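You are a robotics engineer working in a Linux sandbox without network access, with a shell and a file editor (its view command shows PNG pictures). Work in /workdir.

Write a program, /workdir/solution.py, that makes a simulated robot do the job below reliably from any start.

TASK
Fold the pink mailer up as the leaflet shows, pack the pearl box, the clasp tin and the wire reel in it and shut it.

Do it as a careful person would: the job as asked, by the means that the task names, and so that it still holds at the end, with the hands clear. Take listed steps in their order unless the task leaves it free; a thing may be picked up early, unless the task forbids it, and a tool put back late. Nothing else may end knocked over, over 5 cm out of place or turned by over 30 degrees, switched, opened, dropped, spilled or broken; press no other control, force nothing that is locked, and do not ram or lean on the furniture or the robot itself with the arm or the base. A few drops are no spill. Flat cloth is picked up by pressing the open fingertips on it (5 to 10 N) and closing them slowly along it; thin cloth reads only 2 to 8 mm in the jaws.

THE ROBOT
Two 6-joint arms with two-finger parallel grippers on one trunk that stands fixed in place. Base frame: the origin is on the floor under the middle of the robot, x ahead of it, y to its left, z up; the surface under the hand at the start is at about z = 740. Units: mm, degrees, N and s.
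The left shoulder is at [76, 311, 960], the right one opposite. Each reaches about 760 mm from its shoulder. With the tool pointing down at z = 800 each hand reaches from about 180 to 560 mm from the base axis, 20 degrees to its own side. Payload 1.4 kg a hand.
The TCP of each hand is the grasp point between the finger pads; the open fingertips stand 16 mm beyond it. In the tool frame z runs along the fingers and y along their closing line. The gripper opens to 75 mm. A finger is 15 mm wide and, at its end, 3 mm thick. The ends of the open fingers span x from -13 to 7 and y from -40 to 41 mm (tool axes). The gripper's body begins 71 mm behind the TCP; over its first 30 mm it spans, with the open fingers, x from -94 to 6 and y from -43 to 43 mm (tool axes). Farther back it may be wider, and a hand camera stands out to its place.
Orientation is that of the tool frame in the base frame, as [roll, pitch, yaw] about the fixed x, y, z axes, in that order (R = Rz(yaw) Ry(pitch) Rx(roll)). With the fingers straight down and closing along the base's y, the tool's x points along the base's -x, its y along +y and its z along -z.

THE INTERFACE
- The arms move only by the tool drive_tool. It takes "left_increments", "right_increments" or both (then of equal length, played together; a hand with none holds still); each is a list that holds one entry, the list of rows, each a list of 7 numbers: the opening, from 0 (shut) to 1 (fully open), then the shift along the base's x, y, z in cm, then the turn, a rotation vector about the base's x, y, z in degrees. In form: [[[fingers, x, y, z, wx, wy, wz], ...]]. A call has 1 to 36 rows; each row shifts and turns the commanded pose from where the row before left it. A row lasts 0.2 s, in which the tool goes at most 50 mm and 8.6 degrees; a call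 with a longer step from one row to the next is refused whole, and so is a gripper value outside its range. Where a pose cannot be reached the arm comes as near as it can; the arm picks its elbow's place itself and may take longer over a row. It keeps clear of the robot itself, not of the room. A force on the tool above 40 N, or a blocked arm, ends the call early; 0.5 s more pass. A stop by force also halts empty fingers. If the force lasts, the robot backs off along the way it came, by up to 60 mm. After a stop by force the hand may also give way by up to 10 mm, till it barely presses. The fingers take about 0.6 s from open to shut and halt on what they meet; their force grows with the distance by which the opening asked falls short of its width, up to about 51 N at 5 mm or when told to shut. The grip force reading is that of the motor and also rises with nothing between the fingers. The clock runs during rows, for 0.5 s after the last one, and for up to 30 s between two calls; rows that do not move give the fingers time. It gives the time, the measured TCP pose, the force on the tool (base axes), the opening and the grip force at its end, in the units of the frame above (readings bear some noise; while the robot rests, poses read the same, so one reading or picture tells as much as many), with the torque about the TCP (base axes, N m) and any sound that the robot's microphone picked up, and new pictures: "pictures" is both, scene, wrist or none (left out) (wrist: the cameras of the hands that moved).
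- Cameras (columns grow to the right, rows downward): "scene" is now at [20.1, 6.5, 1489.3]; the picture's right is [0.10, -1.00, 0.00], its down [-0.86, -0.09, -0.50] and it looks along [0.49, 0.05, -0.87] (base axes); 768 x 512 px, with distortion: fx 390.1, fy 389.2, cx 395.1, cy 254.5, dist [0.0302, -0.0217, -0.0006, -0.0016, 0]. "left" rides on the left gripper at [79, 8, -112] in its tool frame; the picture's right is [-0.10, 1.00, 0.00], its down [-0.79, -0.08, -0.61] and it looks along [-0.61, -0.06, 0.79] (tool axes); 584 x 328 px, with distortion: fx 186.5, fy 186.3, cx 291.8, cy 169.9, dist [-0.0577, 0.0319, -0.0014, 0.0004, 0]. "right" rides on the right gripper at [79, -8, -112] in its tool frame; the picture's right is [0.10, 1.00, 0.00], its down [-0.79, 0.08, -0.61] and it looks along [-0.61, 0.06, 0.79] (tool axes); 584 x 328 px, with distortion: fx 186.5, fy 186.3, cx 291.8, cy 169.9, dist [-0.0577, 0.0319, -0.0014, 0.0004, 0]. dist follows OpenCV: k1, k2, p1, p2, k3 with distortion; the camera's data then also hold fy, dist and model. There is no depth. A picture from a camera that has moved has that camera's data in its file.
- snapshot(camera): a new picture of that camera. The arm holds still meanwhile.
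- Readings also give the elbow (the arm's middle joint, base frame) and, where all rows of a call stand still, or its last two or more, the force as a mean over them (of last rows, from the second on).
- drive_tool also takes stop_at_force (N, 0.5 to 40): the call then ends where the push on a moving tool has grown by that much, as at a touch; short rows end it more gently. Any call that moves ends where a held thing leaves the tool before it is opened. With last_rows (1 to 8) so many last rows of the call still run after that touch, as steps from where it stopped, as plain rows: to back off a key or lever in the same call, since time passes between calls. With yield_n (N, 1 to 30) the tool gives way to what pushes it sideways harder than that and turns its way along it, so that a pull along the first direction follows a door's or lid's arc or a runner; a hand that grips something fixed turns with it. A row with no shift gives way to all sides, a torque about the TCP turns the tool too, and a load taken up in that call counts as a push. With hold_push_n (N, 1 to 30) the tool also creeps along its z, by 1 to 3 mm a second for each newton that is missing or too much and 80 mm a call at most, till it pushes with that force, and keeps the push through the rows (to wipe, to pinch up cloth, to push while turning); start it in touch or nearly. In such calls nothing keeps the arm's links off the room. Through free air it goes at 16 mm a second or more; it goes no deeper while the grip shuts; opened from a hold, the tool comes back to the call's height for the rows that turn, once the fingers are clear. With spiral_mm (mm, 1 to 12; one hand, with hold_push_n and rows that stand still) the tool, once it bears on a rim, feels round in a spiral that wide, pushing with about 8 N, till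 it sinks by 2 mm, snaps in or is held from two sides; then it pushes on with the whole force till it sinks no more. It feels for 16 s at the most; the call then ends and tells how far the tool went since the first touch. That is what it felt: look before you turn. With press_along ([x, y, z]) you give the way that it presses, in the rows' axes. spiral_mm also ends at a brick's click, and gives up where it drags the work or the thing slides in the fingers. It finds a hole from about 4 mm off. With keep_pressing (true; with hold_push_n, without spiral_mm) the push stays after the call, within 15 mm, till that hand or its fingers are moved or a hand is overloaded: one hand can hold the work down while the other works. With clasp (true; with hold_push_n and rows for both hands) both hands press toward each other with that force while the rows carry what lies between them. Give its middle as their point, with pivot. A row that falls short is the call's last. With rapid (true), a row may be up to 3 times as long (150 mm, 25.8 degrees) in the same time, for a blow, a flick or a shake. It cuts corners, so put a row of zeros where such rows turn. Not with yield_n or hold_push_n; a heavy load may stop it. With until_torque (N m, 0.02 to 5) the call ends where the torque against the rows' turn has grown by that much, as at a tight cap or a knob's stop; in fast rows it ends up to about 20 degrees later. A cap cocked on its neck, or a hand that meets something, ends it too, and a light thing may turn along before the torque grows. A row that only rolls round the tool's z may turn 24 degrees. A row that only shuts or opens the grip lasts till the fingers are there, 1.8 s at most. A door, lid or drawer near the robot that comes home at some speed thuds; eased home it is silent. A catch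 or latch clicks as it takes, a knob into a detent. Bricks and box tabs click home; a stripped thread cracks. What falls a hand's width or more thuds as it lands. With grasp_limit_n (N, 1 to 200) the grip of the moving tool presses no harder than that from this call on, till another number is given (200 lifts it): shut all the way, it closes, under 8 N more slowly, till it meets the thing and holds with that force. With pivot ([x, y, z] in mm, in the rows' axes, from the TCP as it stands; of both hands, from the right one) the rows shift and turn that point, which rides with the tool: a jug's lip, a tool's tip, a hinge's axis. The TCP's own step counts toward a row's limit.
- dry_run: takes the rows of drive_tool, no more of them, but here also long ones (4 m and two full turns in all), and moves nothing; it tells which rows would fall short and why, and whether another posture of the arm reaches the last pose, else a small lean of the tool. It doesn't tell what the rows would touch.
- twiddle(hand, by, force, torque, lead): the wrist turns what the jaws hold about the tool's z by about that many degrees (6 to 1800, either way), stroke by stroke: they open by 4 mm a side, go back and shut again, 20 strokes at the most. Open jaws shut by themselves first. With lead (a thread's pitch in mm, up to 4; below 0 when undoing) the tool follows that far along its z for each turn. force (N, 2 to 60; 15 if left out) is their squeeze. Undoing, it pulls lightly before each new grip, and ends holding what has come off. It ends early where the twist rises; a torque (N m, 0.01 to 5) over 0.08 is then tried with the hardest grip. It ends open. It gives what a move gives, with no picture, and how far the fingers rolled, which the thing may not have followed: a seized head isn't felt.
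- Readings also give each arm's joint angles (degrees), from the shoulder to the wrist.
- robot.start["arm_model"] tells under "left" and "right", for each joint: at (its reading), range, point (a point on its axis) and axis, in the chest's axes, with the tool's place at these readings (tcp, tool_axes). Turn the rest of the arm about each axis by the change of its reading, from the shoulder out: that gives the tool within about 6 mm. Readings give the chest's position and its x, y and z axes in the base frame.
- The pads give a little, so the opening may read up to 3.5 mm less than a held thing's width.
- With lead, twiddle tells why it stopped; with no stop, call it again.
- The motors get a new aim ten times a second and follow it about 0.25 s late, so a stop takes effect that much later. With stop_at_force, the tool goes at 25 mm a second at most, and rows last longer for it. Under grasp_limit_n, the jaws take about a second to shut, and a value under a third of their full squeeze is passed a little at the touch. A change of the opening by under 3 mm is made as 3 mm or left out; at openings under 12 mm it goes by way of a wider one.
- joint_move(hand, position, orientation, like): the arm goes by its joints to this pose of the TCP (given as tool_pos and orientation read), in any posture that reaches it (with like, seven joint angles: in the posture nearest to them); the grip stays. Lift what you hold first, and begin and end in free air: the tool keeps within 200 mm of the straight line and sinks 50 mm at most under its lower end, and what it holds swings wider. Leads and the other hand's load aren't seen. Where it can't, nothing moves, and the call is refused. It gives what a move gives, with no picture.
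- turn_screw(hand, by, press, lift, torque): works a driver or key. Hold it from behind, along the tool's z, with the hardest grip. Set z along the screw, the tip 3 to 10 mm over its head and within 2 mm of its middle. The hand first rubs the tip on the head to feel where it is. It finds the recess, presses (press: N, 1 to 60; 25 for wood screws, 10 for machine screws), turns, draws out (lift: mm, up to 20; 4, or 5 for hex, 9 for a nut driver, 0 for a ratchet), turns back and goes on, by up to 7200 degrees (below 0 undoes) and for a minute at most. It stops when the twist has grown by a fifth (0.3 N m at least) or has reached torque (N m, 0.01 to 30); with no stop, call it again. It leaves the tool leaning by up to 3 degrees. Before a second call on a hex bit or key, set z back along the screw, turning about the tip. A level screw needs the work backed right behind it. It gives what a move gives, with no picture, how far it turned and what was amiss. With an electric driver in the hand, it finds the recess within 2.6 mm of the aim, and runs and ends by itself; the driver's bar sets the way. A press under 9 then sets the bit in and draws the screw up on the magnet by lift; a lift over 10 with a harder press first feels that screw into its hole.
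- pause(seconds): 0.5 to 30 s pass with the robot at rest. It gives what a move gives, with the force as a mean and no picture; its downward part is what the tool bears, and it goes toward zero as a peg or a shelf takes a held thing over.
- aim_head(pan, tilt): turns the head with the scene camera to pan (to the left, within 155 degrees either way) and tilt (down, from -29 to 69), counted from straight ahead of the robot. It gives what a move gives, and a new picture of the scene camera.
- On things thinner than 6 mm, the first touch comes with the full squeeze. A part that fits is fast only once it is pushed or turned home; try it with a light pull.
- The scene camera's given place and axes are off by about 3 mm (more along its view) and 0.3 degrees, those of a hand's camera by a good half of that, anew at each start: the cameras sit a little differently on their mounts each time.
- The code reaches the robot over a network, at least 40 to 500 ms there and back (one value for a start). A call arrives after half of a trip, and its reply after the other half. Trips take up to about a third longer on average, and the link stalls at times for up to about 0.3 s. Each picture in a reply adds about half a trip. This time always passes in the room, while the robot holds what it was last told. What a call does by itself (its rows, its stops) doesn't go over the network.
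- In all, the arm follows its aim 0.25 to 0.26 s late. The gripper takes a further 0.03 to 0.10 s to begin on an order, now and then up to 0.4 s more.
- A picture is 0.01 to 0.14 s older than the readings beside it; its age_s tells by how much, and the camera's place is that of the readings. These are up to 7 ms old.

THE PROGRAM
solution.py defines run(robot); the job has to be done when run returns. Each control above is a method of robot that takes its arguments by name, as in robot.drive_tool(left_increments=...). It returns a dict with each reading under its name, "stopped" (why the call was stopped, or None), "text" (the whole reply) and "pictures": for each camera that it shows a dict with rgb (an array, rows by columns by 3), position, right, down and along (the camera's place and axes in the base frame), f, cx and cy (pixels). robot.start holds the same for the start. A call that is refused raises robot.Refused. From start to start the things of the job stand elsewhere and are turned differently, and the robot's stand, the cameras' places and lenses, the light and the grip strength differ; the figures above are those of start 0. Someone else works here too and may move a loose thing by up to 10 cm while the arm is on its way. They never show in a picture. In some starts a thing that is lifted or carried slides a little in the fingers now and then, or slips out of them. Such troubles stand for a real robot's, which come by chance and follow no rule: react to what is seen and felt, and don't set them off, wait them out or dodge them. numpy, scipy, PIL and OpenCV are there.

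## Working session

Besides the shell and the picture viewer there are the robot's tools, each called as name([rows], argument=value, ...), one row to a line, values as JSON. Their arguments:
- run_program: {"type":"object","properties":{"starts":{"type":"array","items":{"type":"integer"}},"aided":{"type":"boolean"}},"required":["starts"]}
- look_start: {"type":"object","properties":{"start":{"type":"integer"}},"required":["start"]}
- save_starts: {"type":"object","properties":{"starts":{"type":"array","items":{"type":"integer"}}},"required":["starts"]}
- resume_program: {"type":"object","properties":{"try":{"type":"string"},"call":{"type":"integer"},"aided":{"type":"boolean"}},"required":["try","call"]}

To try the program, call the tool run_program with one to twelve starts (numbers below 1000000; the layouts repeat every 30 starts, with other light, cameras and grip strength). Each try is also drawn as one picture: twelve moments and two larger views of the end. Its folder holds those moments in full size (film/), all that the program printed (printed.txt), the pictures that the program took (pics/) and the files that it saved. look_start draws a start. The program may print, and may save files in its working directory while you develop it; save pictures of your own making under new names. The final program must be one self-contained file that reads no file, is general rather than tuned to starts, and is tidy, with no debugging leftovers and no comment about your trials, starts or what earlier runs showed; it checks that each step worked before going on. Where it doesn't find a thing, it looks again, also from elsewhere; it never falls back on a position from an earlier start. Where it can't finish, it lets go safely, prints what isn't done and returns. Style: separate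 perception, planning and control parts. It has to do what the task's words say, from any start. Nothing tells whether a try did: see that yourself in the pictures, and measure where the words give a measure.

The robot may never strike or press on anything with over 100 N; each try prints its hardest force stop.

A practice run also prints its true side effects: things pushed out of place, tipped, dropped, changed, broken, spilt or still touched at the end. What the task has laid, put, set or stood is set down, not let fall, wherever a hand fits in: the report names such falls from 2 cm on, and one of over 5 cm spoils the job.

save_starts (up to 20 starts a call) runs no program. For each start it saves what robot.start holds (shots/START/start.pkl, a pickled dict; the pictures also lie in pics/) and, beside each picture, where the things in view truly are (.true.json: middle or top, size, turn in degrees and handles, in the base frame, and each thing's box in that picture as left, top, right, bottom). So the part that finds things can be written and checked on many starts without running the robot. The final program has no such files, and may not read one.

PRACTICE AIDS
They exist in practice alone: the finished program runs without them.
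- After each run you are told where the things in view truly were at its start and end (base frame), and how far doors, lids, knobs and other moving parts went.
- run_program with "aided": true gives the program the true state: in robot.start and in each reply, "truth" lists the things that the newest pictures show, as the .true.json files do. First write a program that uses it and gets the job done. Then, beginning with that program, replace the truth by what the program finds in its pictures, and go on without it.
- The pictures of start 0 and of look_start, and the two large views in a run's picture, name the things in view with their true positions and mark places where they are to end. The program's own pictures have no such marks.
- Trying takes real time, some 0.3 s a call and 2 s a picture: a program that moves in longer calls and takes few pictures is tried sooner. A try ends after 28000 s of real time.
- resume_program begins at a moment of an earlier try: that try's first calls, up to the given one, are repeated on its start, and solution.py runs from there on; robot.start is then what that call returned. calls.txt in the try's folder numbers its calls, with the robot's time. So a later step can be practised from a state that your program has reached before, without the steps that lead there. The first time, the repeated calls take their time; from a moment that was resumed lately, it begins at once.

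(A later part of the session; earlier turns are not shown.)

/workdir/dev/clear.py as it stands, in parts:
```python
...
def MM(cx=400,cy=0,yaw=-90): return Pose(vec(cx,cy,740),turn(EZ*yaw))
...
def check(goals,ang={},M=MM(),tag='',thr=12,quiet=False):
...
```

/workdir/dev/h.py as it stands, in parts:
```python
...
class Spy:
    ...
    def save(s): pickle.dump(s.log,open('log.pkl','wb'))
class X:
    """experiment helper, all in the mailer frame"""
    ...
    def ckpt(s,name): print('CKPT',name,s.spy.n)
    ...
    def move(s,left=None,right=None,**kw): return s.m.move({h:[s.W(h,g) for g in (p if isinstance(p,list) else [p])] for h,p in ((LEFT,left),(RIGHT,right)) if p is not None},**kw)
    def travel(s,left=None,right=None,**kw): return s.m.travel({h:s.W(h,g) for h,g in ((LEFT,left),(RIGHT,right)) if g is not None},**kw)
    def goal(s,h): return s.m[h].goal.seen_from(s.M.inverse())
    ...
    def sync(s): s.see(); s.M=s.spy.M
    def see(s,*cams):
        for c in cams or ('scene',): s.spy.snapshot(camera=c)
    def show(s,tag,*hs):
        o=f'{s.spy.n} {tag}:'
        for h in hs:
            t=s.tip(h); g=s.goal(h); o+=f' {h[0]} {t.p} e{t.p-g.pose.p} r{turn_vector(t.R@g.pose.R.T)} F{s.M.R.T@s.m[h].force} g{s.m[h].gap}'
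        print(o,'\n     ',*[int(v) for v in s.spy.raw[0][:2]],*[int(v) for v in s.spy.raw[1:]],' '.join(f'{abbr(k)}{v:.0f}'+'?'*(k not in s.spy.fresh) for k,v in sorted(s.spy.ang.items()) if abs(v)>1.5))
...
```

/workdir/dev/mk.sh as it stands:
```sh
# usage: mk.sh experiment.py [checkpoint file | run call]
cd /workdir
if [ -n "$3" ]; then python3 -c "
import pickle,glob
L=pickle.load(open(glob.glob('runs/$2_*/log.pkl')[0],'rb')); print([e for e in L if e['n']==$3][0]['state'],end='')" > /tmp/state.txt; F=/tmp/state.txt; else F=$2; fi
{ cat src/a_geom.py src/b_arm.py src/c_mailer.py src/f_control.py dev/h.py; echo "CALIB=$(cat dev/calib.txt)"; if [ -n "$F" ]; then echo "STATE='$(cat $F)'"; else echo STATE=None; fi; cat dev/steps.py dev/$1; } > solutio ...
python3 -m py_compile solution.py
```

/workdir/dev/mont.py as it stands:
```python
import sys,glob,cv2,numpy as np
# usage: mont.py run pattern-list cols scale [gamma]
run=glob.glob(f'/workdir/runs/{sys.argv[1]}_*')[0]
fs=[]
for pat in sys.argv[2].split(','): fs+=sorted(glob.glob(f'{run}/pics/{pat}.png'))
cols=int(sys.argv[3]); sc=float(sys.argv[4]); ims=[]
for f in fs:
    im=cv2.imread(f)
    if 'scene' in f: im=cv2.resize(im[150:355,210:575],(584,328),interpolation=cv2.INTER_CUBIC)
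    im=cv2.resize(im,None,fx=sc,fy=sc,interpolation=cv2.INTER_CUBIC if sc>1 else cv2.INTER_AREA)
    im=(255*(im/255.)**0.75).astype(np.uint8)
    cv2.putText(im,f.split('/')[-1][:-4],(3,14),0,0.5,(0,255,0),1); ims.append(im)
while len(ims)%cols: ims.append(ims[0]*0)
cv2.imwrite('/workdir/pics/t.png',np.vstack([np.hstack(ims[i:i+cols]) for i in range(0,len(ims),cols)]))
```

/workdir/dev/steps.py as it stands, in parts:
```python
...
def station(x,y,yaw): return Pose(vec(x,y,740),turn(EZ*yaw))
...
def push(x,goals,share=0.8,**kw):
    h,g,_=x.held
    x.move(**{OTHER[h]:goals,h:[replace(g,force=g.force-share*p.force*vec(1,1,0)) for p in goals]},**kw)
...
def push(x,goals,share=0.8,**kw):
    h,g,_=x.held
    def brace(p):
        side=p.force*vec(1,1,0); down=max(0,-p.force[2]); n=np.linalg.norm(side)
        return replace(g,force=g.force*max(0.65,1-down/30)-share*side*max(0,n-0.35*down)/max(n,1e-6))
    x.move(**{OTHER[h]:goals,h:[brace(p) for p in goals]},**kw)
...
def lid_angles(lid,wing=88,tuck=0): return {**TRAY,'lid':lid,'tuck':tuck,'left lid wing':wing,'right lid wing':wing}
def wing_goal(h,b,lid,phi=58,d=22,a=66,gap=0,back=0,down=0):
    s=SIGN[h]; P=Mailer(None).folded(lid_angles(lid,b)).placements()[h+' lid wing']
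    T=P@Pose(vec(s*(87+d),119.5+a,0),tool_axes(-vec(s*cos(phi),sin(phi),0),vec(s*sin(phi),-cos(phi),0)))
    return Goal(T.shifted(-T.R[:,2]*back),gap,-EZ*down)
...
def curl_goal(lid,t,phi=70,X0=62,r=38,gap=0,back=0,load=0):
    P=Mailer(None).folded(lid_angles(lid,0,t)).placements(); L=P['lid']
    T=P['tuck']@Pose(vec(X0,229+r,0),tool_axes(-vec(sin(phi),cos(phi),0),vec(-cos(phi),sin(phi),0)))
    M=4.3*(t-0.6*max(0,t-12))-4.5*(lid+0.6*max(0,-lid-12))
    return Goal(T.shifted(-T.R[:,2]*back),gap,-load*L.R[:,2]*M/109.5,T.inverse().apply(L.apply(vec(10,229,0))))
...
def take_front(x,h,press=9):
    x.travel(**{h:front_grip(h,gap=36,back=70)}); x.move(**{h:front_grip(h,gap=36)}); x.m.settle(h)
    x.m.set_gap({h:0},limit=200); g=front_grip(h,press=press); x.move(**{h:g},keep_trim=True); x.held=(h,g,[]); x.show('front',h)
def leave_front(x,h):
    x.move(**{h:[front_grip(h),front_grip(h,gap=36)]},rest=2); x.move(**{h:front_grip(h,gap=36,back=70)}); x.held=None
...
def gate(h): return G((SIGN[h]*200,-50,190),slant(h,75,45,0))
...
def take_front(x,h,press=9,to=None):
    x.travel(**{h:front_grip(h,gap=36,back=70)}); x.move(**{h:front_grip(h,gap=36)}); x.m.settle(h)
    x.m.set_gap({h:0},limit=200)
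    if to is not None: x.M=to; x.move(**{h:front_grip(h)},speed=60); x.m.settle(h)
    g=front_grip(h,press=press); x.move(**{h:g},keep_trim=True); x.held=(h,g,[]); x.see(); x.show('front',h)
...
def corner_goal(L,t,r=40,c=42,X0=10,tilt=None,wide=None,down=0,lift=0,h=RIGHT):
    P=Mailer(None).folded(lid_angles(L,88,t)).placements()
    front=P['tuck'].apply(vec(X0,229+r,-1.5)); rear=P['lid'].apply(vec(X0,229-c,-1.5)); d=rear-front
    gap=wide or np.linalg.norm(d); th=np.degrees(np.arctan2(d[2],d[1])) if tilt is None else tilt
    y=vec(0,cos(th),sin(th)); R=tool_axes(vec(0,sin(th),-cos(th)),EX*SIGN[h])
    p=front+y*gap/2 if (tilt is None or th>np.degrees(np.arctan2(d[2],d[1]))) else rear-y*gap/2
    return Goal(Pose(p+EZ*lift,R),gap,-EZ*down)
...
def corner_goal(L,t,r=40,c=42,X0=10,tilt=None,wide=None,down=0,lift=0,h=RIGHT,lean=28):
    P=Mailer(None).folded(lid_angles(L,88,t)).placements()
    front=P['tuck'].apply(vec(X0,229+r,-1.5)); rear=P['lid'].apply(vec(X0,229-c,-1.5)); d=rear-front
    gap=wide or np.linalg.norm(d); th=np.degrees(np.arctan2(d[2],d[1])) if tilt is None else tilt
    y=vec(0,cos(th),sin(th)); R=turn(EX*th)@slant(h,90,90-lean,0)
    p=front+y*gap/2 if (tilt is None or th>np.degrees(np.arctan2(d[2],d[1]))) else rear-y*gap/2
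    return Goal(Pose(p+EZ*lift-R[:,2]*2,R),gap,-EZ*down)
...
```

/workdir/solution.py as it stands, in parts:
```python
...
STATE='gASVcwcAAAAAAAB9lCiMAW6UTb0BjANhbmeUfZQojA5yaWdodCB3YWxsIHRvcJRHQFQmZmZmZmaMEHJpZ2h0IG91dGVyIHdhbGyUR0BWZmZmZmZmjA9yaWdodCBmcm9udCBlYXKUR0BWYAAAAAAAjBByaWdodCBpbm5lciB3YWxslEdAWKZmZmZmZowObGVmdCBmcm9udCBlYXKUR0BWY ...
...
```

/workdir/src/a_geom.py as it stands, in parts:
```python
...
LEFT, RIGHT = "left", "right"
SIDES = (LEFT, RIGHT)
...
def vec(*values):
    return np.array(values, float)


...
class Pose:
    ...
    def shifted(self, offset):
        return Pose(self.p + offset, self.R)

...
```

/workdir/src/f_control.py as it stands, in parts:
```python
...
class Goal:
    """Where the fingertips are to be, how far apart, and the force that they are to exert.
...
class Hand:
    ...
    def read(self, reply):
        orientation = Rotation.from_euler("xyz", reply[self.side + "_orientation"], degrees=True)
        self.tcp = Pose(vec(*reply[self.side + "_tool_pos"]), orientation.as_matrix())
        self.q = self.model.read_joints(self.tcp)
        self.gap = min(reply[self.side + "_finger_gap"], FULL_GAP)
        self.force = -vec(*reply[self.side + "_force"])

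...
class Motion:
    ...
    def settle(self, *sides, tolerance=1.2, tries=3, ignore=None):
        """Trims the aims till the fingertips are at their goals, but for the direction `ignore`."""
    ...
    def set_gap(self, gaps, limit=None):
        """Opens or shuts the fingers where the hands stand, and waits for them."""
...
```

```bash
cd /workdir; cat dev/clear.py; cat dev/e36.py; cat dev/pr.sh; cat src/b_arm.py
```

```text
# offline clearance checker
exec(''.join(open('/workdir/src/'+f).read() for f in ('a_geom.py','b_arm.py','c_mailer.py','f_control.py')))
np.set_printoptions(precision=0, suppress=True, linewidth=200)
exec(open('/workdir/dev/steps.py').read())
def MM(cx=400,cy=0,yaw=-90): return Pose(vec(cx,cy,740),turn(EZ*yaw))
def _box(x,y,z,st=9):
    g=[np.linspace(a,b,max(2,int((b-a)/st)+2)) for a,b in (x,y,z)]
    P=np.stack(np.meshgrid(*g),-1).reshape(-1,3); m=np.zeros(len(P),bool)
    for k,(a,b) in enumerate((x,y,z)): m|=(P[:,k]==a)|(P[:,k]==b)
    return P[m]
def _cyl(a,b,r,st=12):
    a=vec(*a);b=vec(*b);d=unit(b-a);u=unit(np.cross(d,vec(.3,.5,.81)));v=np.cross(d,u)
    return np.array([a+(b-a)*t+r*(u*cos(p)+v*sin(p)) for t in np.linspace(0,1,int(np.linalg.norm(b-a)/st)+2) for p in np.linspace(0,360,max(4,int(6.3*r/st)),endpoint=False)])
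import functools
@functools.lru_cache(None)
def hand_parts(h,gap):
    def fing(ds):
        F=[]
        for d in ds:
            th=3+d*0.17
            for x in np.linspace(-5-0.95*d,4,int(d/7)+3):
                for y in (0,th):
                    F+=[(x,gap/2+y,-d),(x,-gap/2-y,-d)]
        return np.array(F)
    cy=-8*SIGN[h]
    return dict(tip=fing([0,4,8]),finger=fing(np.linspace(16,87,13)),body=_box((-97,3),(-43,43),(-117,-87)),motor=_cyl((-47,0,-117),(-47,0,-215),31),
                cam=np.vstack([_box((62,92),(cy-13,cy+13),(-150,-124)),_cyl((-20,0,-150),(70,cy,-138),5)]))
def hand_pts(h,g,M):
    m=ArmModel(h); w=M@g.pose; q=m.joints(w); pts=m.chain(q)[0]; Mi=M.inverse()
    P={k:g.pose.apply(v) for k,v in hand_parts(h,g.gap).items()}
    P['wrist']=Mi.apply(_cyl(pts[4]+0.35*(pts[4]-pts[3]),pts[3]+0.4*(pts[3]-pts[4]),36)); P['fore']=Mi.apply(_cyl(pts[3],pts[3]+0.8*(pts[2]-pts[3]),36,18))
    ax=m.chain(q)[1][4]*-SIGN[h]
    P['j5']=Mi.apply(_cyl(pts[4]+ax*30,pts[4]+ax*100,31))
    return P,q
def pdist(P,name,pose):
    L=pose.inverse().apply(P); O=PANELS[name].outline[:,:2]; A=O; B=np.roll(O,-1,0); E=B-A; D=L[:,None,:2]-A
    t=np.clip((D*E).sum(-1)/(E*E).sum(-1),0,1); d=np.linalg.norm(D-t[...,None]*E,axis=-1).min(1)
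    ins=(((A[:,1]>L[:,1:2])!=(B[:,1]>L[:,1:2]))&(L[:,:1]<A[:,0]+(L[:,1:2]-A[:,1])*E[:,0]/(E[:,1]+1e-9))).sum(1)%2==1
    d[ins]=0; r=np.hypot(d,L[:,2]).min()-1.5
    z=L[ins,2]
    if len(z) and z.min()<0<z.max() and r<5: r=-min(-z.min(),z.max())
    return r
def check(goals,ang={},M=MM(),tag='',thr=12,quiet=False):
    from scipy.spatial import cKDTree
    pl=Mailer(M).folded(ang).placements(); H={}; out=[]; o=''
    OL={n:pl[n].apply(PANELS[n].outline) for n in PANELS}; lo={n:v.min(0) for n,v in OL.items()}; hi={n:v.max(0) for n,v in OL.items()}
    for h,g in goals.items():
        H[h],q=hand_pts(h,g,M); m=ArmModel(h); w=g.seen_from(M); d=1.06*m.wind_up(q,w.force,w.pose.apply(w.contact))
        mg=min(m.margin(w.pose),(q+d-JOINT_LOW).min(),(JOINT_HIGH-q-d).min(),q[2]-35)
        o+=f' {h[0]} q{q} mg{mg:.0f} wind{np.linalg.norm(m.read_tcp(q).p-m.read_tcp(q+d).p):.0f}'; out.append((mg+5,h[0]+'.joint'))
        for k,P in H[h].items():
            if k=='tip': continue
            lo_,hi_=P.min(0),P.max(0)
            if k!='finger': out.append((P[:,2].min(),f'{h[0]}.{k}-table'))
            W=M.apply(P); out.append((np.hypot(np.maximum(W[:,0]-156,0),np.maximum(abs(W[:,2]-886)-7,0)).min(),f'{h[0]}.{k}-plate'))
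            for n in PANELS:
                if ((lo[n]-hi_)>35).any() or ((lo_-hi[n])>35).any(): continue
                if k=='finger' and pl[n].apply(PANELS[n].outline)[:,2].max()<4: continue
                out.append((pdist(P,n,pl[n])+(5 if k=='finger' else 0),f'{h[0]}.{k}-{n}'))
    if len(H)==2:
        T={k:cKDTree(v) for k,v in H[RIGHT].items()}
        for a,P in H[LEFT].items():
            for b in T: out.append((T[b].query(P)[0].min()-10,f'{a}-{b}'))
    for h,g in goals.items():
        w=M@g.pose; out.append(((w.apply(vec(76,0,-127))[0]-170)/2,h[0]+'.camx')); mm=ArmModel(h); out.append(((mm.chain(mm.joints(w))[0][4][0]-175)/2,h[0]+'.wx'))
    out.sort()
    if not quiet: print(tag,o,'|',', '.join(f'{n} {d:.0f}' for d,n in out if d<thr and 'joint' not in n))
    return out
import itertools
def best(cands,f,n=5):
    res=[]
    for c in cands:
        o=sorted(sum(f(*c),[])); res.append((o[0][0],c,o[:3]))
    for r in sorted(res,key=lambda r:-r[0])[:n]: print(r[1],[(round(a),b) for a,b in r[2]])

def optimise(f,x0,sig,n=250,cap=25,seed=0,lo=None,hi=None):
    rng=np.random.default_rng(seed); x=np.array(x0,float); sig=np.array(sig,float)
    def sc(x):
        o=sorted(sum(f(*x),[])); d=np.minimum([a for a,b in o[:40]],cap); return -3*np.log(np.exp(-d/3).sum()),o
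    b,o=sc(x)
    for k in range(n):
        y=x+sig*rng.normal(size=len(x))*(rng.random(len(x))<0.6)*(1-0.8*k/n)
        if lo is not None: y=np.clip(y,lo,hi)
        y=np.round(y); c,p=sc(y)
        if c>b: x,b,o=y,c,p
    print([int(v) for v in x],[(round(a),b) for a,b in o[:6]]); return x
def run(robot):
    x=X(robot,8,STATE)
    try:
        x.sync()
        forks(x); x.sync(); x.ckpt('wings')
        if x.spy.ang['lid']>18: corner(x); x.ckpt('in')
    except Failure as e: print('FAIL',e)
    finally: x.spy.save()
# compact print of a run's log
sed -E 's/ (LBE|LFE|LIW|LOW|LWT|RBE|RFE|RIW|ROW|RWT)[0-9-]+\??//g; s/ r\[[^]]*\]//g; s/ +/ /g; s/\[ /[/g' /workdir/runs/$1_*/printed.txt | tr '\n' '|' | sed -E 's/ ?\| ([0-9]+ -?[0-9]+ -?[0-9]+ [0-9]+)/ => \1/g' | tr '|' '\n' | cut -c1-${2:-230}
# ======================================================================================
# Model of an arm
# ======================================================================================

JOINT_LOW = vec(-148, -88, 20, -88, 2, -118)
JOINT_HIGH = vec(173, 118, 175, 88, 178, 118)
JOINT_STIFFNESS = vec(80, 80, 80, 10, 10, 10) * 1000 * np.pi / 180    # N mm per degree
JOINT_FRICTION = vec(0.12, 0.37, 0.22, 0.29, 0.27, 0.2)                # degrees of lag
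UNSEEN_FLEX = 0.06    # share of a joint's wind-up that lies beyond its motor's reading
UPPER_ARM, FOREARM, WRIST_LINK = 264.0, vec(-60, 0, 245), 74.0
WRIST_TO_TCP = vec(44.2, 0, 166.2)
TCP_TO_TIP = Pose(vec(3, 0, 15))
FULL_GAP = 75.0


class ArmModel:
    """Kinematics of one arm, as its motors read it and as it truly stands.

    The errors are six joint offsets, the shift and tilt of the arm's foot, and the
    shift and tilt of the hand camera on its mount.
    """

    ERROR_SPREAD = vec(1.2, 2, 2.5, 3, 2, 2, 5, 5, 4, 0.8, 0.8, 1.7, 1.7, 2.2, 0.2, 0.2)

    def __init__(self, side):
        self.sign = SIGN[side]
        self.foot = vec(60, -300 * self.sign, 960)
        self.errors = np.zeros(16)

    def chain(self, q):
        """Points on the six joint axes, the axes, and the TCP's pose."""
        R = turn(EZ * self.sign * q[0])
        shoulder, pitch_axis = self.foot + 20 * R[:, 0], R[:, 1]
        R = R @ turn(EY * q[1])
        elbow = shoulder + UPPER_ARM * R[:, 2]
        R = R @ turn(EY * q[2])
        wrist = elbow + R @ FOREARM
        R = R @ turn(EY * q[3])
        knuckle, swing_axis = wrist + WRIST_LINK * R[:, 2], self.sign * R[:, 0]
        R = R @ turn(EX * self.sign * (q[4] - 90)) @ turn(EZ * self.sign * q[5])
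        points = np.array([self.foot, shoulder, elbow, wrist, knuckle, knuckle])
        axes = np.array([self.sign * EZ, pitch_axis, pitch_axis, pitch_axis, swing_axis,
                         self.sign * R[:, 2]])
        return points, axes, Pose(knuckle + R @ WRIST_TO_TCP, R)

    def read_tcp(self, q):
        return self.chain(q)[2]

    def read_joints(self, tcp):
        """Joint angles for a TCP pose as it is read; a pose too far off gives a straight elbow."""
        knuckle = tcp.p - tcp.R @ WRIST_TO_TCP - self.foot
        heading = np.degrees(np.arctan2(knuckle[1], knuckle[0]))
        plane = turn(EZ * heading)
        along = plane.T @ tcp.R[:, 2]
        pitch = np.degrees(np.arctan2(along[0], along[2])) % 360
        swing = -np.degrees(np.arcsin(np.clip(along[1], -1, 1)))
        wrist = plane.T @ knuckle - 20 * EX - WRIST_LINK * vec(sin(pitch), 0, cos(pitch))
        forearm = np.linalg.norm(FOREARM)
        bend = np.arccos(np.clip((wrist @ wrist - UPPER_ARM ** 2 - forearm ** 2)
                                 / (2 * UPPER_ARM * forearm), -1, 1))
        shoulder = np.degrees(np.arctan2(wrist[0], wrist[2])
                              - np.arctan2(forearm * np.sin(bend), UPPER_ARM + forearm * np.cos(bend)))
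        elbow = np.degrees(bend + np.arctan2(-FOREARM[0], FOREARM[2]))
        roll = (plane @ turn(EY * pitch) @ turn(EX * swing)).T @ tcp.R
        return vec(self.sign * heading, shoulder, elbow, pitch - shoulder - elbow,
                   90 + self.sign * swing, self.sign * np.degrees(np.arctan2(roll[1, 0], roll[0, 0])))

    def footing(self, errors):
        tilt = turn([errors[9], errors[10], 0])
        return Pose(self.foot + errors[6:9] - tilt @ self.foot, tilt)

    def tip(self, q, errors=None):
        """True pose of the point between the fingertips at these joint readings."""
        errors = self.errors if errors is None else errors
        return self.footing(errors) @ self.read_tcp(q + errors[:6]) @ TCP_TO_TIP

    def joints(self, tip):
        """Joint readings at which the fingertips truly have this pose."""
        tcp = self.footing(self.errors).inverse() @ tip @ TCP_TO_TIP.inverse()
        return self.read_joints(tcp) - self.errors[:6]

    def camera(self, q, mount, errors=None):
        """True pose of the hand camera, whose given pose in the tool's frame is mount."""
        errors = self.errors if errors is None else errors
        true_mount = Pose(mount.p + errors[11:14], mount.R @ turn([errors[14], errors[15], 0]))
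        return self.tip(q, errors) @ TCP_TO_TIP.inverse() @ true_mount

    def margin(self, tip):
        """Degrees that the joints have left to their limits at this pose."""
        q = self.joints(tip)
        return min((q - JOINT_LOW).min(), (JOINT_HIGH - q).min())

    def jacobian(self, q, point):
        """Shift of a point on the tool (mm) and turn of the tool per degree of each joint."""
        points, axes, _ = self.chain(q)
        return np.vstack([np.radians(np.cross(axes, point - points)).T, axes.T])

    def wind_up(self, q, force, point):
        """How far the soft joints must be aimed past q to exert this force at this point."""
        return np.degrees(self.jacobian(q, point)[:3].T @ force) / JOINT_STIFFNESS
```

```bash
cd /workdir; python3 dev/mont.py 076 '*scene' 3 1.0; sh dev/pr.sh 076 200; sh dev/pr.sh 078 200; sed -n 514,536p dev/steps.py; sed -n 702,716p dev/steps.py; sed -n 738,738p dev/steps.py
```

```text
450 ready: l [-140.9 36.5 133.5] e[1. 0.7 0.8] F[0.4 1.3 -0.1] g0.0 r [141.7 34.8 132.2] e[-0.2 -1. -0.4] F[-0.6 -0.3 0.4] g0.0 => 414 0 -90 0 BW90 FW90? LLW37 RLW37 tuck67
452 b 68: l [-106.8 22.4 133.5] e[1.3 0.3 0.7] F[0.6 -0.1 -0.4] g0.0 r [105.7 22.3 132.9] e[-2.4 0.2 0.1] F[0.7 -3.3 -0.2] g0.0 => 416 0 -90 0 BW90 FW90? LLW66 RLW67 tuck67
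454 b 94: l [-85.6 20. 133.9] e[2.5 -0.3 1.1] F[3.3 1.1 -0.7] g0.0 r [85. 18.2 132.9] e[-3.2 -2.1 0.1] F[-2.9 0.7 2.9] g0.0 => 416 0 -90 0 BW90 FW90? LLW93 lid-2 RLW94 tuck67
456 lid 24: l [-82.3 -3.1 115. ] e[5.8 -0.2 2.1] F[-0.4 -4.1 -0.3] g0.0 r [82.3 -4.9 112. ] e[-5.8 -2. -0.9] F[-1.1 -2.2 -0.5] g0.0 => 415 0 -90 0 BW90? FW90 LLW96 lid5 RLW97 tuck66
458 lid 48: l [-80.5 -19.6 85.1] e[7.6 -2.3 1.4] F[0.6 -0.3 -1.1] g0.0 r [80.8 -22.2 82.5] e[-7.3 -4.9 -1.1] F[-1.9 -0.4 -1.1] g0.0 => 415 0 -90 0 BW90? FW90 LLW92 lid5 RLW92 tuck66
461 off: l [-136.6 -6.5 107. ] e[0.8 2.5 3.1] F[0.1 -0.7 0.6] g0.0 r [135.3 -7.9 104.7] e[-2.1 1.1 0.8] F[0.2 -0.9 0.1] g0.0 => 412 -2 -90 0 BW90? FW90 LLW52 RLW52 tuck66
CKPT wings 462
451 ready: l [-122.6 16.7 131.5] e[0.5 -1.3 -0.5] F[-0.7 1.9 0. ] g44.0 r [122.9 17.8 132.5] e[-0.2 -0.2 0.6] F[0.1 -0.7 0.1] g44.0 => 414 0 -90 0 BW90 FW90? LLW37 RLW37 tuck67
453 b 62: l [-100.4 7.6 136.1] e[2.5 0.7 4. ] F[2.6 -5. 2.3] g44.0 r [100.6 9.6 133.8] e[-2.2 2.7 1.7] F[-2.3 -3.5 0.2] g44.0 => 408 -1 -90 0 BW90 FW90? LLW52 lid2 RLW48 tuck66
455 b 92: l [-86.7 7.1 134.5] e[-1.7 5.6 2.4] F[1.4 -0.7 0. ] g44.0 r [85.6 7.7 133.3] e[0.6 6.3 1.2] F[-1. -3.5 1.6] g44.2 => 390 0 -90 0 BW91 FW90? LLW37 lid3 RLW37 tuck66
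457 lid 24: l [-78. -25.6 116.3] e[7. -2.8 3.2] F[-1. -2.8 -0.9] g44.0 r [78.1 -26.9 112.2] e[-6.9 -4.1 -0.9] F[-0.6 -1.7 -0.5] g44.0 => 356 -7 -91 0 BW91 FW90? LLW37 lid4 RLW37 tuck66
459 lid 48: l [-78.5 -41.6 88.7] e[6.5 -3.1 4.3] F[-0.7 -0.9 -1.3] g44.0 r [78.4 -41.7 89.2] e[-6.6 -3.2 4.7] F[-0.7 -2.3 -0.3] g44.0 => 339 -8 -91 0 BW91 FW90? LLW37 lid3 RLW38 tuck66
462 off: l [-132.2 -29.1 105.9] e[0.3 0.1 1.4] F[-1.3 0.3 1.2] g44.0 r [130.5 -30.1 102.5] e[-2. -0.9 -2. ] F[0.3 -0.3 1.1] g44.0 => 337 -8 -91 0 BW91 FW90? LLW32 RLW32 tuck66
CKPT wings 463
TRAY={'back wall':88,'front wall':88,**{f'{h} {n}':v for h in SIDES for n,v in (('back ear',90),('front ear',90),('outer wall',90),('wall top',81),('inner wall',98))}}
def lid_angles(lid,wing=88,tuck=0): return {**TRAY,'lid':lid,'tuck':tuck,'left lid wing':wing,'right lid wing':wing}
def wing_goal(h,b,lid,phi=58,d=22,a=66,gap=0,back=0,down=0):
    s=SIGN[h]; P=Mailer(None).folded(lid_angles(lid,b)).placements()[h+' lid wing']
    T=P@Pose(vec(s*(87+d),119.5+a,0),tool_axes(-vec(s*cos(phi),sin(phi),0),vec(s*sin(phi),-cos(phi),0)))
    return Goal(T.shifted(-T.R[:,2]*back),gap,-EZ*down)
def seat(x,h):
    s=SIGN[h]; g=x.goal(h); x.move(**{h:Goal(g.pose.shifted(-g.pose.R[:,2]*70),30)})
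    R=slant(h,40,70,0)
    x.move(**{h:[G((s*94,-5,85),R),G((s*94,-5,71),R)]}); x.m.settle(h,tolerance=2)
    x.move(**{h:[G((s*94,-5,66),R),Goal(Pose(vec(s*94,-5,66),R),0,pressing(R,14,0.1))]},speed=50,keep_trim=True)
    x.move(**{h:[G((s*94,-5,68),R),G((s*94,-5,110),R)]}); x.see(); x.show('off',h)
def wings(x,lid0=0,trace=True,top=92,low=47):
    def both(b,lid,**k): return {h:wing_goal(h,b,lid,56,30,74,**k) for h in SIDES}
    def path(L): return {h:[p[h] for p in L] for h in SIDES}
    x.travel(**both(0,lid0,gap=36,back=70)); x.move(**both(0,lid0,gap=36)); x.m.settle(*SIDES)
    x.m.set_gap({h:0 for h in SIDES},limit=200); x.see(); x.show('grip',*SIDES)
    x.move(**path([both(b,0,down=1) for b in np.linspace(0,top,7)[1:]]),speed=70); x.m.settle(*SIDES,tolerance=1.5); x.see(); x.show('in',*SIDES)
    for seq in ((10,20),(30,40,low)):
        x.move(**path([both(90,a,down=2) for a in seq]),speed=50); x.see(); x.show(f'lid {seq[-1]}',*SIDES)
    x.spy.pause(seconds=3)
    x.move(**both(88,low,gap=14),rest=2); x.see(); x.show('open',*SIDES)
    x.move(**both(86,low,gap=14,back=45),speed=60); x.see(); x.show('out',*SIDES)
def front_grip(h,X=38,z=40,el=55,gap=0,back=0,press=0):
    R=slant(h,90,el,0); return Goal(Pose(vec(SIGN[h]*X,-57,z)-R[:,2]*back,R),gap,-EZ*press)
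def take_front(x,h,press=9):
    x.travel(**{h:front_grip(h,gap=36,back=70)}); x.move(**{h:front_grip(h,gap=36)}); x.m.settle(h)
    x.m.set_gap({h:0},limit=200); g=front_grip(h,press=press); x.move(**{h:g},keep_trim=True); x.held=(h,g,[]); x.show('front',h)
def leave_front(x,h):
    x.move(**{h:[front_grip(h),front_grip(h,gap=36)]},rest=2); x.move(**{h:front_grip(h,gap=36,back=70)}); x.held=None
def fold_wing_goal(h,b,lid=0,d=38,a=66,el=30,az=92,load=1,wide=None,lift=0):
    s=SIGN[h]; L=Mailer(None).folded(lid_angles(lid)).placements()['lid']
    n=vec(-s*sin(b),0,cos(b)); p=vec(s*(87+d*cos(b)),119.5+a,d*sin(b))-n*(lift+np.interp(b,(0,90,120),(5,3,1.5)))
    gap=wide or np.interp(b,(90,105,120,180),(58,p[2]+10,p[2]+2,p[2]+1.5))
    p[2]-=np.interp(b,(80,110),(1.5,0))
    N=(20+1.33*b)/d*(b>0); F=vec(-s*N*np.interp(b,(0,30,90,120,150),(0,0.7,1,0.75,0.4)),0,N*max(0,cos(b))*0.7)
    R=slant(h,az,el,0); up=R[:,1]*np.sign(-R[1,1])
    return Goal(Pose(L.apply(p)-up*gap/2,R),gap,load*(L.R@F-EZ*0.3*N),vec(0,gap/2*np.sign(-R[1,1]),0))
def gate(h): return G((SIGN[h]*200,-50,190),slant(h,75,45,0))
```

View /workdir/pics/t.png

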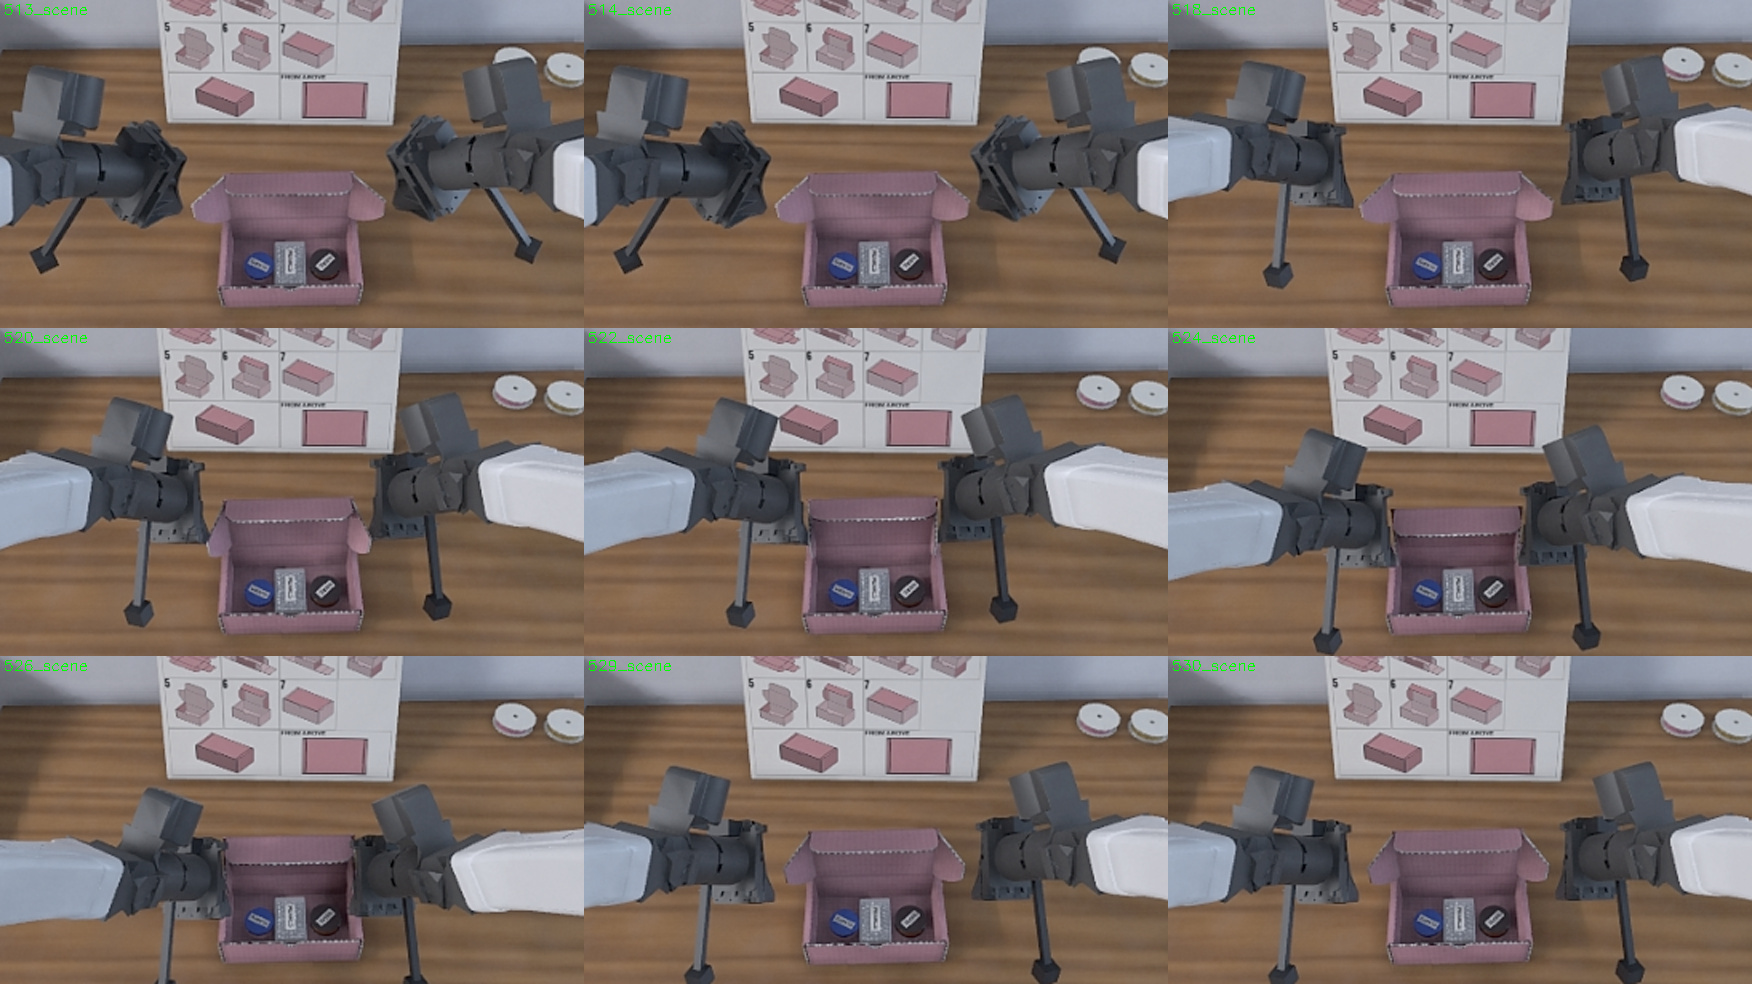

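```bash
cd /workdir; cat > dev/t.py <<'EOF'
exec(open('/workdir/dev/clear.py').read())
M=MM(412,0,-90)
for phi,d,a in ((33,40,74),(38,40,76),(28,40,76)):
    print(phi,d,a)
    for b,L,gap,back in ((0,0,36,60),(0,0,36,0),(45,0,3,0),(92,0,3,0),(92,16,3,0),(90,32,3,0),(90,36,3,0),(90,34,14,0),(90,34,14,45)):
        check({h:wing_goal(h,b,L,phi,d,a,gap=gap,back=back) for h in SIDES},lid_angles(L,b,66),M,f'b{b} L{L} g{gap} bk{back}',thr=14)
EOF
python3 dev/t.py 2>&1 | sed -E 's/ r q\[[^]]*\] mg[-0-9]+ wind[0-9]+//; s/, l\.[^,]*//g; s/ +/ /g'; cat dev/e35.py; cat dev/e34.py
```

```text
33 40 74
b0 L0 g36 bk60 l q[ -0. 36. 79. 68. 33. -91.] mg20 wind0 | 
b0 L0 g36 bk0 l q[ 6. 35. 88. 49. 33. -78.] mg31 wind0 | 
b45 L0 g3 bk0 l q[ 18. 8. 133. -14. 67. -15.] mg42 wind0 | l.finger-left lid wing 5, r.finger-right lid wing 5
b92 L0 g3 bk0 l q[ 41. 12. 127. -5. 124. 28.] mg48 wind0 | l.finger-tuck 4, r.finger-tuck 4, r.finger-right lid wing 5, j5-j5 7
b92 L16 g3 bk0 l q[ 48. 15. 145. -42. 136. 21.] mg30 wind0 | l.finger-tuck 4, r.finger-tuck 4, r.finger-right lid wing 5
b90 L32 g3 bk0 l q[ 53. 39. 153. -98. 143. 4.] mg-10 wind0 | l.wrist-plate 0, r.wrist-plate 0, r.finger-right lid wing 5, r.finger-tuck 6
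b90 L36 g3 bk0 l q[ 54. 48. 152. -112. 144. -1.] mg-24 wind0 | l.fore-plate 0, r.fore-plate 0, r.wrist-plate 0, r.finger-right lid wing 5, r.finger-tuck 6, r.cam-table 9
b90 L34 g14 bk0 l q[ 54. 44. 153. -105. 144. 1.] mg-17 wind0 | l.wrist-plate 0, r.wrist-plate 0, r.finger-tuck 4, r.fore-plate 5, r.finger-right lid wing 11
b90 L34 g14 bk45 l q[ 62. 44. 158. -110. 152. 2.] mg-22 wind0 | l.wx -1, r.wx -1, r.motor-plate 0, r.wrist-plate 0, r.fore-plate 2
38 40 76
b0 L0 g36 bk60 l q[ 2. 35. 77. 68. 38. -87.] mg20 wind0 | 
b0 L0 g36 bk0 l q[ 8. 35. 86. 51. 38. -77.] mg36 wind0 | 
b45 L0 g3 bk0 l q[ 19. 9. 128. -4. 69. -16.] mg47 wind0 | l.finger-left lid wing 5, r.finger-right lid wing 5
b92 L0 g3 bk0 l q[ 39. 12. 122. 4. 121. 30.] mg53 wind0 | l.finger-tuck 1, r.finger-tuck 1, r.finger-right lid wing 5, j5-j5 5
b92 L16 g3 bk0 l q[ 46. 12. 141. -29. 133. 25.] mg34 wind0 | l.finger-tuck 1, r.finger-tuck 1, r.finger-right lid wing 5
b90 L32 g3 bk0 l q[ 52. 31. 153. -81. 141. 10.] mg7 wind0 | l.finger-tuck 1, r.finger-tuck 1, r.finger-right lid wing 5
b90 L36 g3 bk0 l q[ 54. 39. 154. -96. 143. 5.] mg-8 wind0 | l.wrist-plate 0, r.wrist-plate 0, r.finger-tuck 1, r.finger-right lid wing 5
b90 L34 g14 bk0 l q[ 53. 35. 154. -88. 142. 8.] mg-0 wind0 | l.finger-tuck -6, r.finger-tuck -6, r.wrist-plate 3, r.finger-right lid wing 11
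b90 L34 g14 bk45 l q[ 61. 31. 159. -88. 151. 11.] mg-0 wind0 | l.motor-plate 0, r.motor-plate 0, r.wrist-plate 0, r.wx 1
28 40 76
b0 L0 g36 bk60 l q[ -2. 38. 79. 69. 28. -95.] mg19 wind0 | 
b0 L0 g36 bk0 l q[ 5. 36. 89. 48. 28. -80.] mg26 wind0 | 
b45 L0 g3 bk0 l q[ 17. 8. 138. -23. 65. -14.] mg37 wind0 | l.finger-left lid wing 6, r.finger-right lid wing 6
b92 L0 g3 bk0 l q[ 42. 11. 132. -14. 127. 26.] mg43 wind0 | l.finger-left lid wing 6, r.finger-right lid wing 6, r.finger-tuck 8, j5-j5 12
b92 L16 g3 bk0 l q[ 49. 19. 148. -55. 139. 17.] mg27 wind0 | r.finger-right lid wing 6, r.finger-tuck 8
b90 L32 g3 bk0 l q[ 54. 48. 152. -113. 144. -3.] mg-25 wind0 | l.fore-plate 0, r.fore-plate 0, r.wrist-plate 0, r.finger-right lid wing 6, r.finger-tuck 10, r.cam-table 13
b90 L36 g3 bk0 l q[ 55. 56. 149. -126. 144. -8.] mg-38 wind0 | l.cam-table -2, r.cam-table -2, r.fore-plate 0, r.wrist-plate 0, r.finger-right lid wing 6, r.finger-tuck 10
b90 L34 g14 bk0 l q[ 54. 52. 151. -120. 144. -6.] mg-32 wind0 | l.fore-plate 0, r.fore-plate 0, r.wrist-plate 0, r.cam-table 5, r.finger-tuck 8, r.finger-right lid wing 11
b90 L34 g14 bk45 l q[ 63. 56. 155. -129. 153. -8.] mg-41 wind0 | l.wx -4, r.wx -4, r.fore-plate 0, r.motor-plate 0, r.wrist-plate 0, r.cam-table 2, r.j5-plate 11
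def run(robot):
    x=X(robot,8,STATE)
    try:
        x.see(); curl(x); x.ckpt('curled'); fold_wing(x,RIGHT); x.travel(right=gate(RIGHT)); leave_front(x,LEFT); x.travel(left=gate(LEFT)); x.sync(); x.ckpt('right wing')
        take_front(x,RIGHT); fold_wing(x,LEFT); x.travel(left=gate(LEFT)); leave_front(x,RIGHT); x.sync(); x.ckpt('left wing')
        tuck_in(x); x.ckpt('in')
    except Failure as e: print('FAIL',e)
    finally: x.spy.save()
def run(robot):
    x=X(robot,8,STATE); T=station(412,0,-90)
    try:
        x.sync()
        put(x,LEFT,pick(x,LEFT,'pearl box'),(500,440)); pick(x,LEFT,'pearl box',57); x.travel(left=gate(LEFT)); place(x,LEFT,'pearl box'); x.sync()
        x.travel(left=gate(LEFT)); pick(x,LEFT,'clasp tin',74); x.travel(left=gate(LEFT)); place(x,LEFT,'clasp tin'); x.travel(left=gate(LEFT)); x.sync()
        pick(x,RIGHT,'wire reel',74); x.travel(right=gate(RIGHT)); place(x,RIGHT,'wire reel'); x.travel(right=gate(RIGHT)); x.sync(); x.ckpt('packed')
        take_front(x,LEFT,to=T); curl(x); x.ckpt('curled'); fold_wing(x,RIGHT); x.travel(right=gate(RIGHT)); leave_front(x,LEFT); x.travel(left=gate(LEFT)); x.sync(); x.ckpt('right wing')
        take_front(x,RIGHT,to=T); fold_wing(x,LEFT); x.travel(left=gate(LEFT)); leave_front(x,RIGHT); x.sync(); x.ckpt('left wing')
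        tuck_in(x); x.ckpt('in')
    except Failure as e: print('FAIL',e)
    finally: x.spy.save()
```

```bash
cd /workdir; cat > dev/t.py <<'EOF'
exec(open('/workdir/dev/clear.py').read())
for cx in (412,435,460):
    M=MM(cx,0,-90); print(cx)
    for phi,d,a in ((33,41,76),(38,42,76)):
        for b,L,gap,back in ((0,0,36,60),(90,32,3,0),(90,32,14,25)):
            check({LEFT:wing_goal(LEFT,b,L,phi,d,a,gap=gap,back=back)},lid_angles(L,b,60),M,f' {phi} b{b} L{L} g{gap} bk{back}',thr=14)
    for lean in (28,40):
        for L,t,k in ((32,60,dict(tilt=-8,wide=70,lift=28)),(32,60,dict(tilt=-8,wide=70,lift=0)),(54,118,{})):
            check({RIGHT:corner_goal(L,t,lean=lean,**k)},lid_angles(L,88,t),M,f' corner lean{lean} L{L}',thr=14)
EOF
python3 dev/t.py 2>&1 | sed -E 's/ +/ /g'
```

```text
412
 33 b0 L0 g36 bk60 l q[ -1. 36. 79. 68. 33. -91.] mg20 wind0 | 
 33 b90 L32 g3 bk0 l q[ 53. 39. 153. -97. 143. 4.] mg-9 wind0 | l.wrist-plate 0, l.finger-left lid wing 6, l.finger-tuck 9
 33 b90 L32 g14 bk25 l q[ 58. 38. 157. -99. 148. 5.] mg-11 wind0 | l.wrist-plate 0, l.motor-plate 2, l.wx 9
 38 b0 L0 g36 bk60 l q[ 1. 35. 77. 68. 38. -88.] mg20 wind0 | 
 38 b90 L32 g3 bk0 l q[ 52. 31. 154. -81. 142. 10.] mg7 wind0 | l.finger-tuck 6, l.finger-left lid wing 6
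 38 b90 L32 g14 bk25 l q[ 57. 28. 157. -81. 146. 12.] mg7 wind0 | l.motor-plate 8, l.wrist-plate 12, l.wx 12
 corner lean28 L32 r q[ 33. 39. 62. 69. 63. -52.] mg19 wind0 | 
 corner lean28 L32 r q[ 33. 39. 69. 63. 63. -52.] mg25 wind0 | 
 corner lean28 L54 r q[ 41. 21. 114. 13. 81. -51.] mg61 wind0 | r.finger-tuck 12, r.finger-lid 13
 corner lean40 L32 r q[ 29. 31. 78. 55. 52. -52.] mg33 wind0 | 
 corner lean40 L32 r q[ 29. 32. 83. 49. 52. -52.] mg39 wind0 | 
 corner lean40 L54 r q[ 36. 18. 122. 1. 68. -53.] mg53 wind0 | r.finger-tuck 10, r.finger-lid 11
435
 33 b0 L0 g36 bk60 l q[ -1. 42. 69. 72. 33. -91.] mg16 wind0 | 
 33 b90 L32 g3 bk0 l q[ 50. 39. 150. -95. 139. 4.] mg-7 wind0 | l.wrist-plate 0, l.finger-left lid wing 6, l.finger-tuck 9
 33 b90 L32 g14 bk25 l q[ 54. 39. 154. -97. 144. 4.] mg-9 wind0 | l.wrist-plate 0
 38 b0 L0 g36 bk60 l q[ 1. 41. 68. 72. 38. -88.] mg16 wind0 | 
 38 b90 L32 g3 bk0 l q[ 49. 32. 150. -80. 138. 9.] mg8 wind0 | l.finger-tuck 6, l.finger-left lid wing 6
 38 b90 L32 g14 bk25 l q[ 53. 30. 154. -80. 142. 10.] mg8 wind0 | 
 corner lean28 L32 r q[ 32. 45. 51. 74. 62. -54.] mg14 wind0 | 
 corner lean28 L32 r q[ 32. 44. 59. 68. 62. -54.] mg20 wind0 | 
 corner lean28 L54 r q[ 39. 24. 109. 15. 79. -52.] mg66 wind0 | r.finger-tuck 12, r.finger-lid 13
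 corner lean40 L32 r q[ 28. 37. 69. 59. 52. -54.] mg29 wind0 | 
 corner lean40 L32 r q[ 28. 37. 74. 53. 52. -54.] mg35 wind0 | 
 corner lean40 L54 r q[ 34. 22. 117. 3. 67. -55.] mg58 wind0 | r.finger-tuck 10, r.finger-lid 11
460
 33 b0 L0 g36 bk60 l q[ -1. 49. 57. 77. 33. -91.] mg11 wind0 | 
 33 b90 L32 g3 bk0 l q[ 46. 40. 146. -92. 136. 3.] mg-4 wind0 | l.finger-left lid wing 6, l.finger-tuck 9
 33 b90 L32 g14 bk25 l q[ 50. 39. 150. -95. 139. 4.] mg-7 wind0 | l.wrist-plate 0
 38 b0 L0 g36 bk60 l q[ 1. 48. 55. 77. 38. -88.] mg11 wind0 | 
 38 b90 L32 g3 bk0 l q[ 45. 33. 146. -78. 135. 8.] mg10 wind0 | l.finger-tuck 6, l.finger-left lid wing 6
 38 b90 L32 g14 bk25 l q[ 49. 31. 150. -79. 138. 9.] mg9 wind0 | 
 corner lean28 L32 r q[ 30. 55. 33. 84. 62. -56.] mg-2 wind0 | 
 corner lean28 L32 r q[ 30. 52. 45. 75. 62. -56.] mg10 wind0 | 
 corner lean28 L54 r q[ 37. 28. 103. 18. 78. -54.] mg64 wind0 | r.finger-tuck 12, r.finger-lid 13
 corner lean40 L32 r q[ 26. 43. 58. 65. 51. -56.] mg23 wind0 | 
 corner lean40 L32 r q[ 26. 43. 64. 59. 51. -56.] mg29 wind0 | 
 corner lean40 L54 r q[ 32. 26. 111. 6. 66. -56.] mg62 wind0 | r.finger-tuck 10, r.finger-lid 11
```

```bash
cd /workdir; cat >> dev/steps.py <<'EOF'

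def curl(x,top=116,lean=-25,phi=68,end=50):
    h=RIGHT; lid0=x.spy.ang['lid']+x.spy.ang['back wall']-88; cg=lambda L,t,**k: curl_goal(L,t,phi,**k)
    x.travel(right=gate(h)); x.travel(right=cg(lid0,0,gap=36,back=80)); x.move(right=cg(lid0,0,gap=36)); x.m.settle(h)
    x.m.set_gap({h:0},limit=200)
    push(x,[cg(lean*s,top*s,load=1) for s in np.linspace(0,1,8)[1:]],speed=70)
    x.m.settle(h,tolerance=2); x.spy.pause(seconds=3); x.see(); x.show('held',h)
    push(x,[cg(lean*0.8,top*0.8),cg(-10,72),cg(5,62),cg(14,56),cg(4,end-3),cg(3,end),cg(3,end,gap=30),cg(3,end,gap=30,back=85)],speed=70); x.see(); x.show('off',h)
def wings_in(x,top=92,low=36,phi=45,d=40,a0=74):
    def both(b,lid,**k): return {h:wing_goal(h,b,lid,phi,d,a0,**k) for h in SIDES}
    def path(L): return {h:[p[h] for p in L] for h in SIDES}
    L=x.spy.ang['lid']+x.spy.ang['back wall']-88
    x.travel(**both(0,L,gap=36,back=70)); x.move(**both(0,L,gap=36)); x.m.settle(*SIDES)
    x.m.set_gap({h:0 for h in SIDES},limit=200); x.see(); x.show('grip',*SIDES)
    x.move(**path([both(b,L,down=1) for b in np.linspace(0,top,7)[1:]]),speed=70); x.m.settle(*SIDES,tolerance=1.5); x.see(); x.show('in',*SIDES)
    x.move(**path([both(91,a,down=1.5) for a in np.linspace(L,low,4)[1:]]),speed=50); x.m.settle(*SIDES,tolerance=1.5); x.see(); x.show('low',*SIDES)
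    h=RIGHT; g=lambda **k: wing_goal(h,90,low,phi,d,a0,**k)
    x.move(right=[g(),g(gap=12)],left=wing_goal(LEFT,91,low,phi,d,a0,down=2.5),rest=2,keep_trim=True); x.move(right=[g(gap=12,back=28),Goal(g(gap=12,back=28).pose.shifted(vec(45,0,25)),12)],speed=60)
    x.held=(LEFT,x.goal(LEFT),[replace(wing_goal(LEFT,90,low,phi,d,a0,gap=gp,back=bk)) for gp,bk in ((0,0),(12,0),(12,28))]); x.held=(LEFT,x.goal(LEFT),[])
    x.travel(right=gate(h)); x.see(); x.show('one',LEFT)
def corner(x,low=36,phi=45,d=40,a0=74):
    h=RIGHT; a=x.spy.ang; L,t=a['lid']+a['back wall']-88,a['tuck']; cg=lambda *p,**k: corner_goal(*p,lean=34,**k)
    s=lambda lift: cg(L,t,tilt=-8,wide=72,lift=lift)
    x.travel(right=Goal(s(30).pose.shifted(vec(90,-10,0)),72)); x.move(right=[s(28),s(8)]); x.m.settle(h); x.see(); x.show('ready',h)
    x.move(right=cg(L+1,t+14,tilt=-8,wide=72,down=2),speed=30,keep_trim=True); x.see(); x.show('on',h)
    g=lambda **k: wing_goal(LEFT,90,low,phi,d,a0,**k)
    x.move(left=[g(),g(gap=12)],rest=2,keep_trim=True); x.move(left=[g(gap=12,back=28),Goal(g(gap=12,back=28).pose.shifted(vec(-45,0,25)),12)],speed=60); x.held=None; x.travel(left=gate(LEFT)); x.see(); x.show('free',h)
    for g,tag in [(cg(45,73,tilt=-3,wide=69,down=3),'b'),(cg(53,78,down=3.5),'53 78'),(cg(54,92,down=4),'54 92'),(cg(54,106,down=4),'54 106'),(cg(54,118,down=4),'54 118'),(cg(64,118,down=5),'64 118')]:
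        x.move(right=g,speed=30,keep_trim=True,grasp_limit_n=200); x.see(); x.show(tag,h)
EOF
cat > dev/e37.py <<'EOF'
def run(robot):
    x=X(robot,8,STATE); T=station(428,0,-90)
    try:
        x.sync()
        take_front(x,LEFT,to=T); curl(x); x.travel(right=gate(RIGHT)); leave_front(x,LEFT); x.travel(left=gate(LEFT)); x.sync(); x.ckpt('curled')
        wings_in(x); x.sync(); x.ckpt('wings')
        if x.spy.ang['lid']>24: corner(x); x.ckpt('in')
    except Failure as e: print('FAIL',e)
    finally: x.spy.save()
EOF
sed -n 184,184p dev/steps.py; sed -n 404,409p dev/steps.py; sh dev/mk.sh e37.py 074 397; ls runs | tail -5
```

```text
def station(x,y,yaw): return Pose(vec(x,y,740),turn(EZ*yaw))
def push(x,goals,share=0.8,**kw):
    h,g,_=x.held
    def brace(p):
        side=p.force*vec(1,1,0); down=max(0,-p.force[2]); n=np.linalg.norm(side)
        return replace(g,force=g.force*max(0.65,1-down/30)-share*side*max(0,n-0.35*down)/max(n,1e-6))
    x.move(**{OTHER[h]:goals,h:[brace(p) for p in goals]},**kw)
074_start8
075_start8
076_start8
077_start8
078_start8
```

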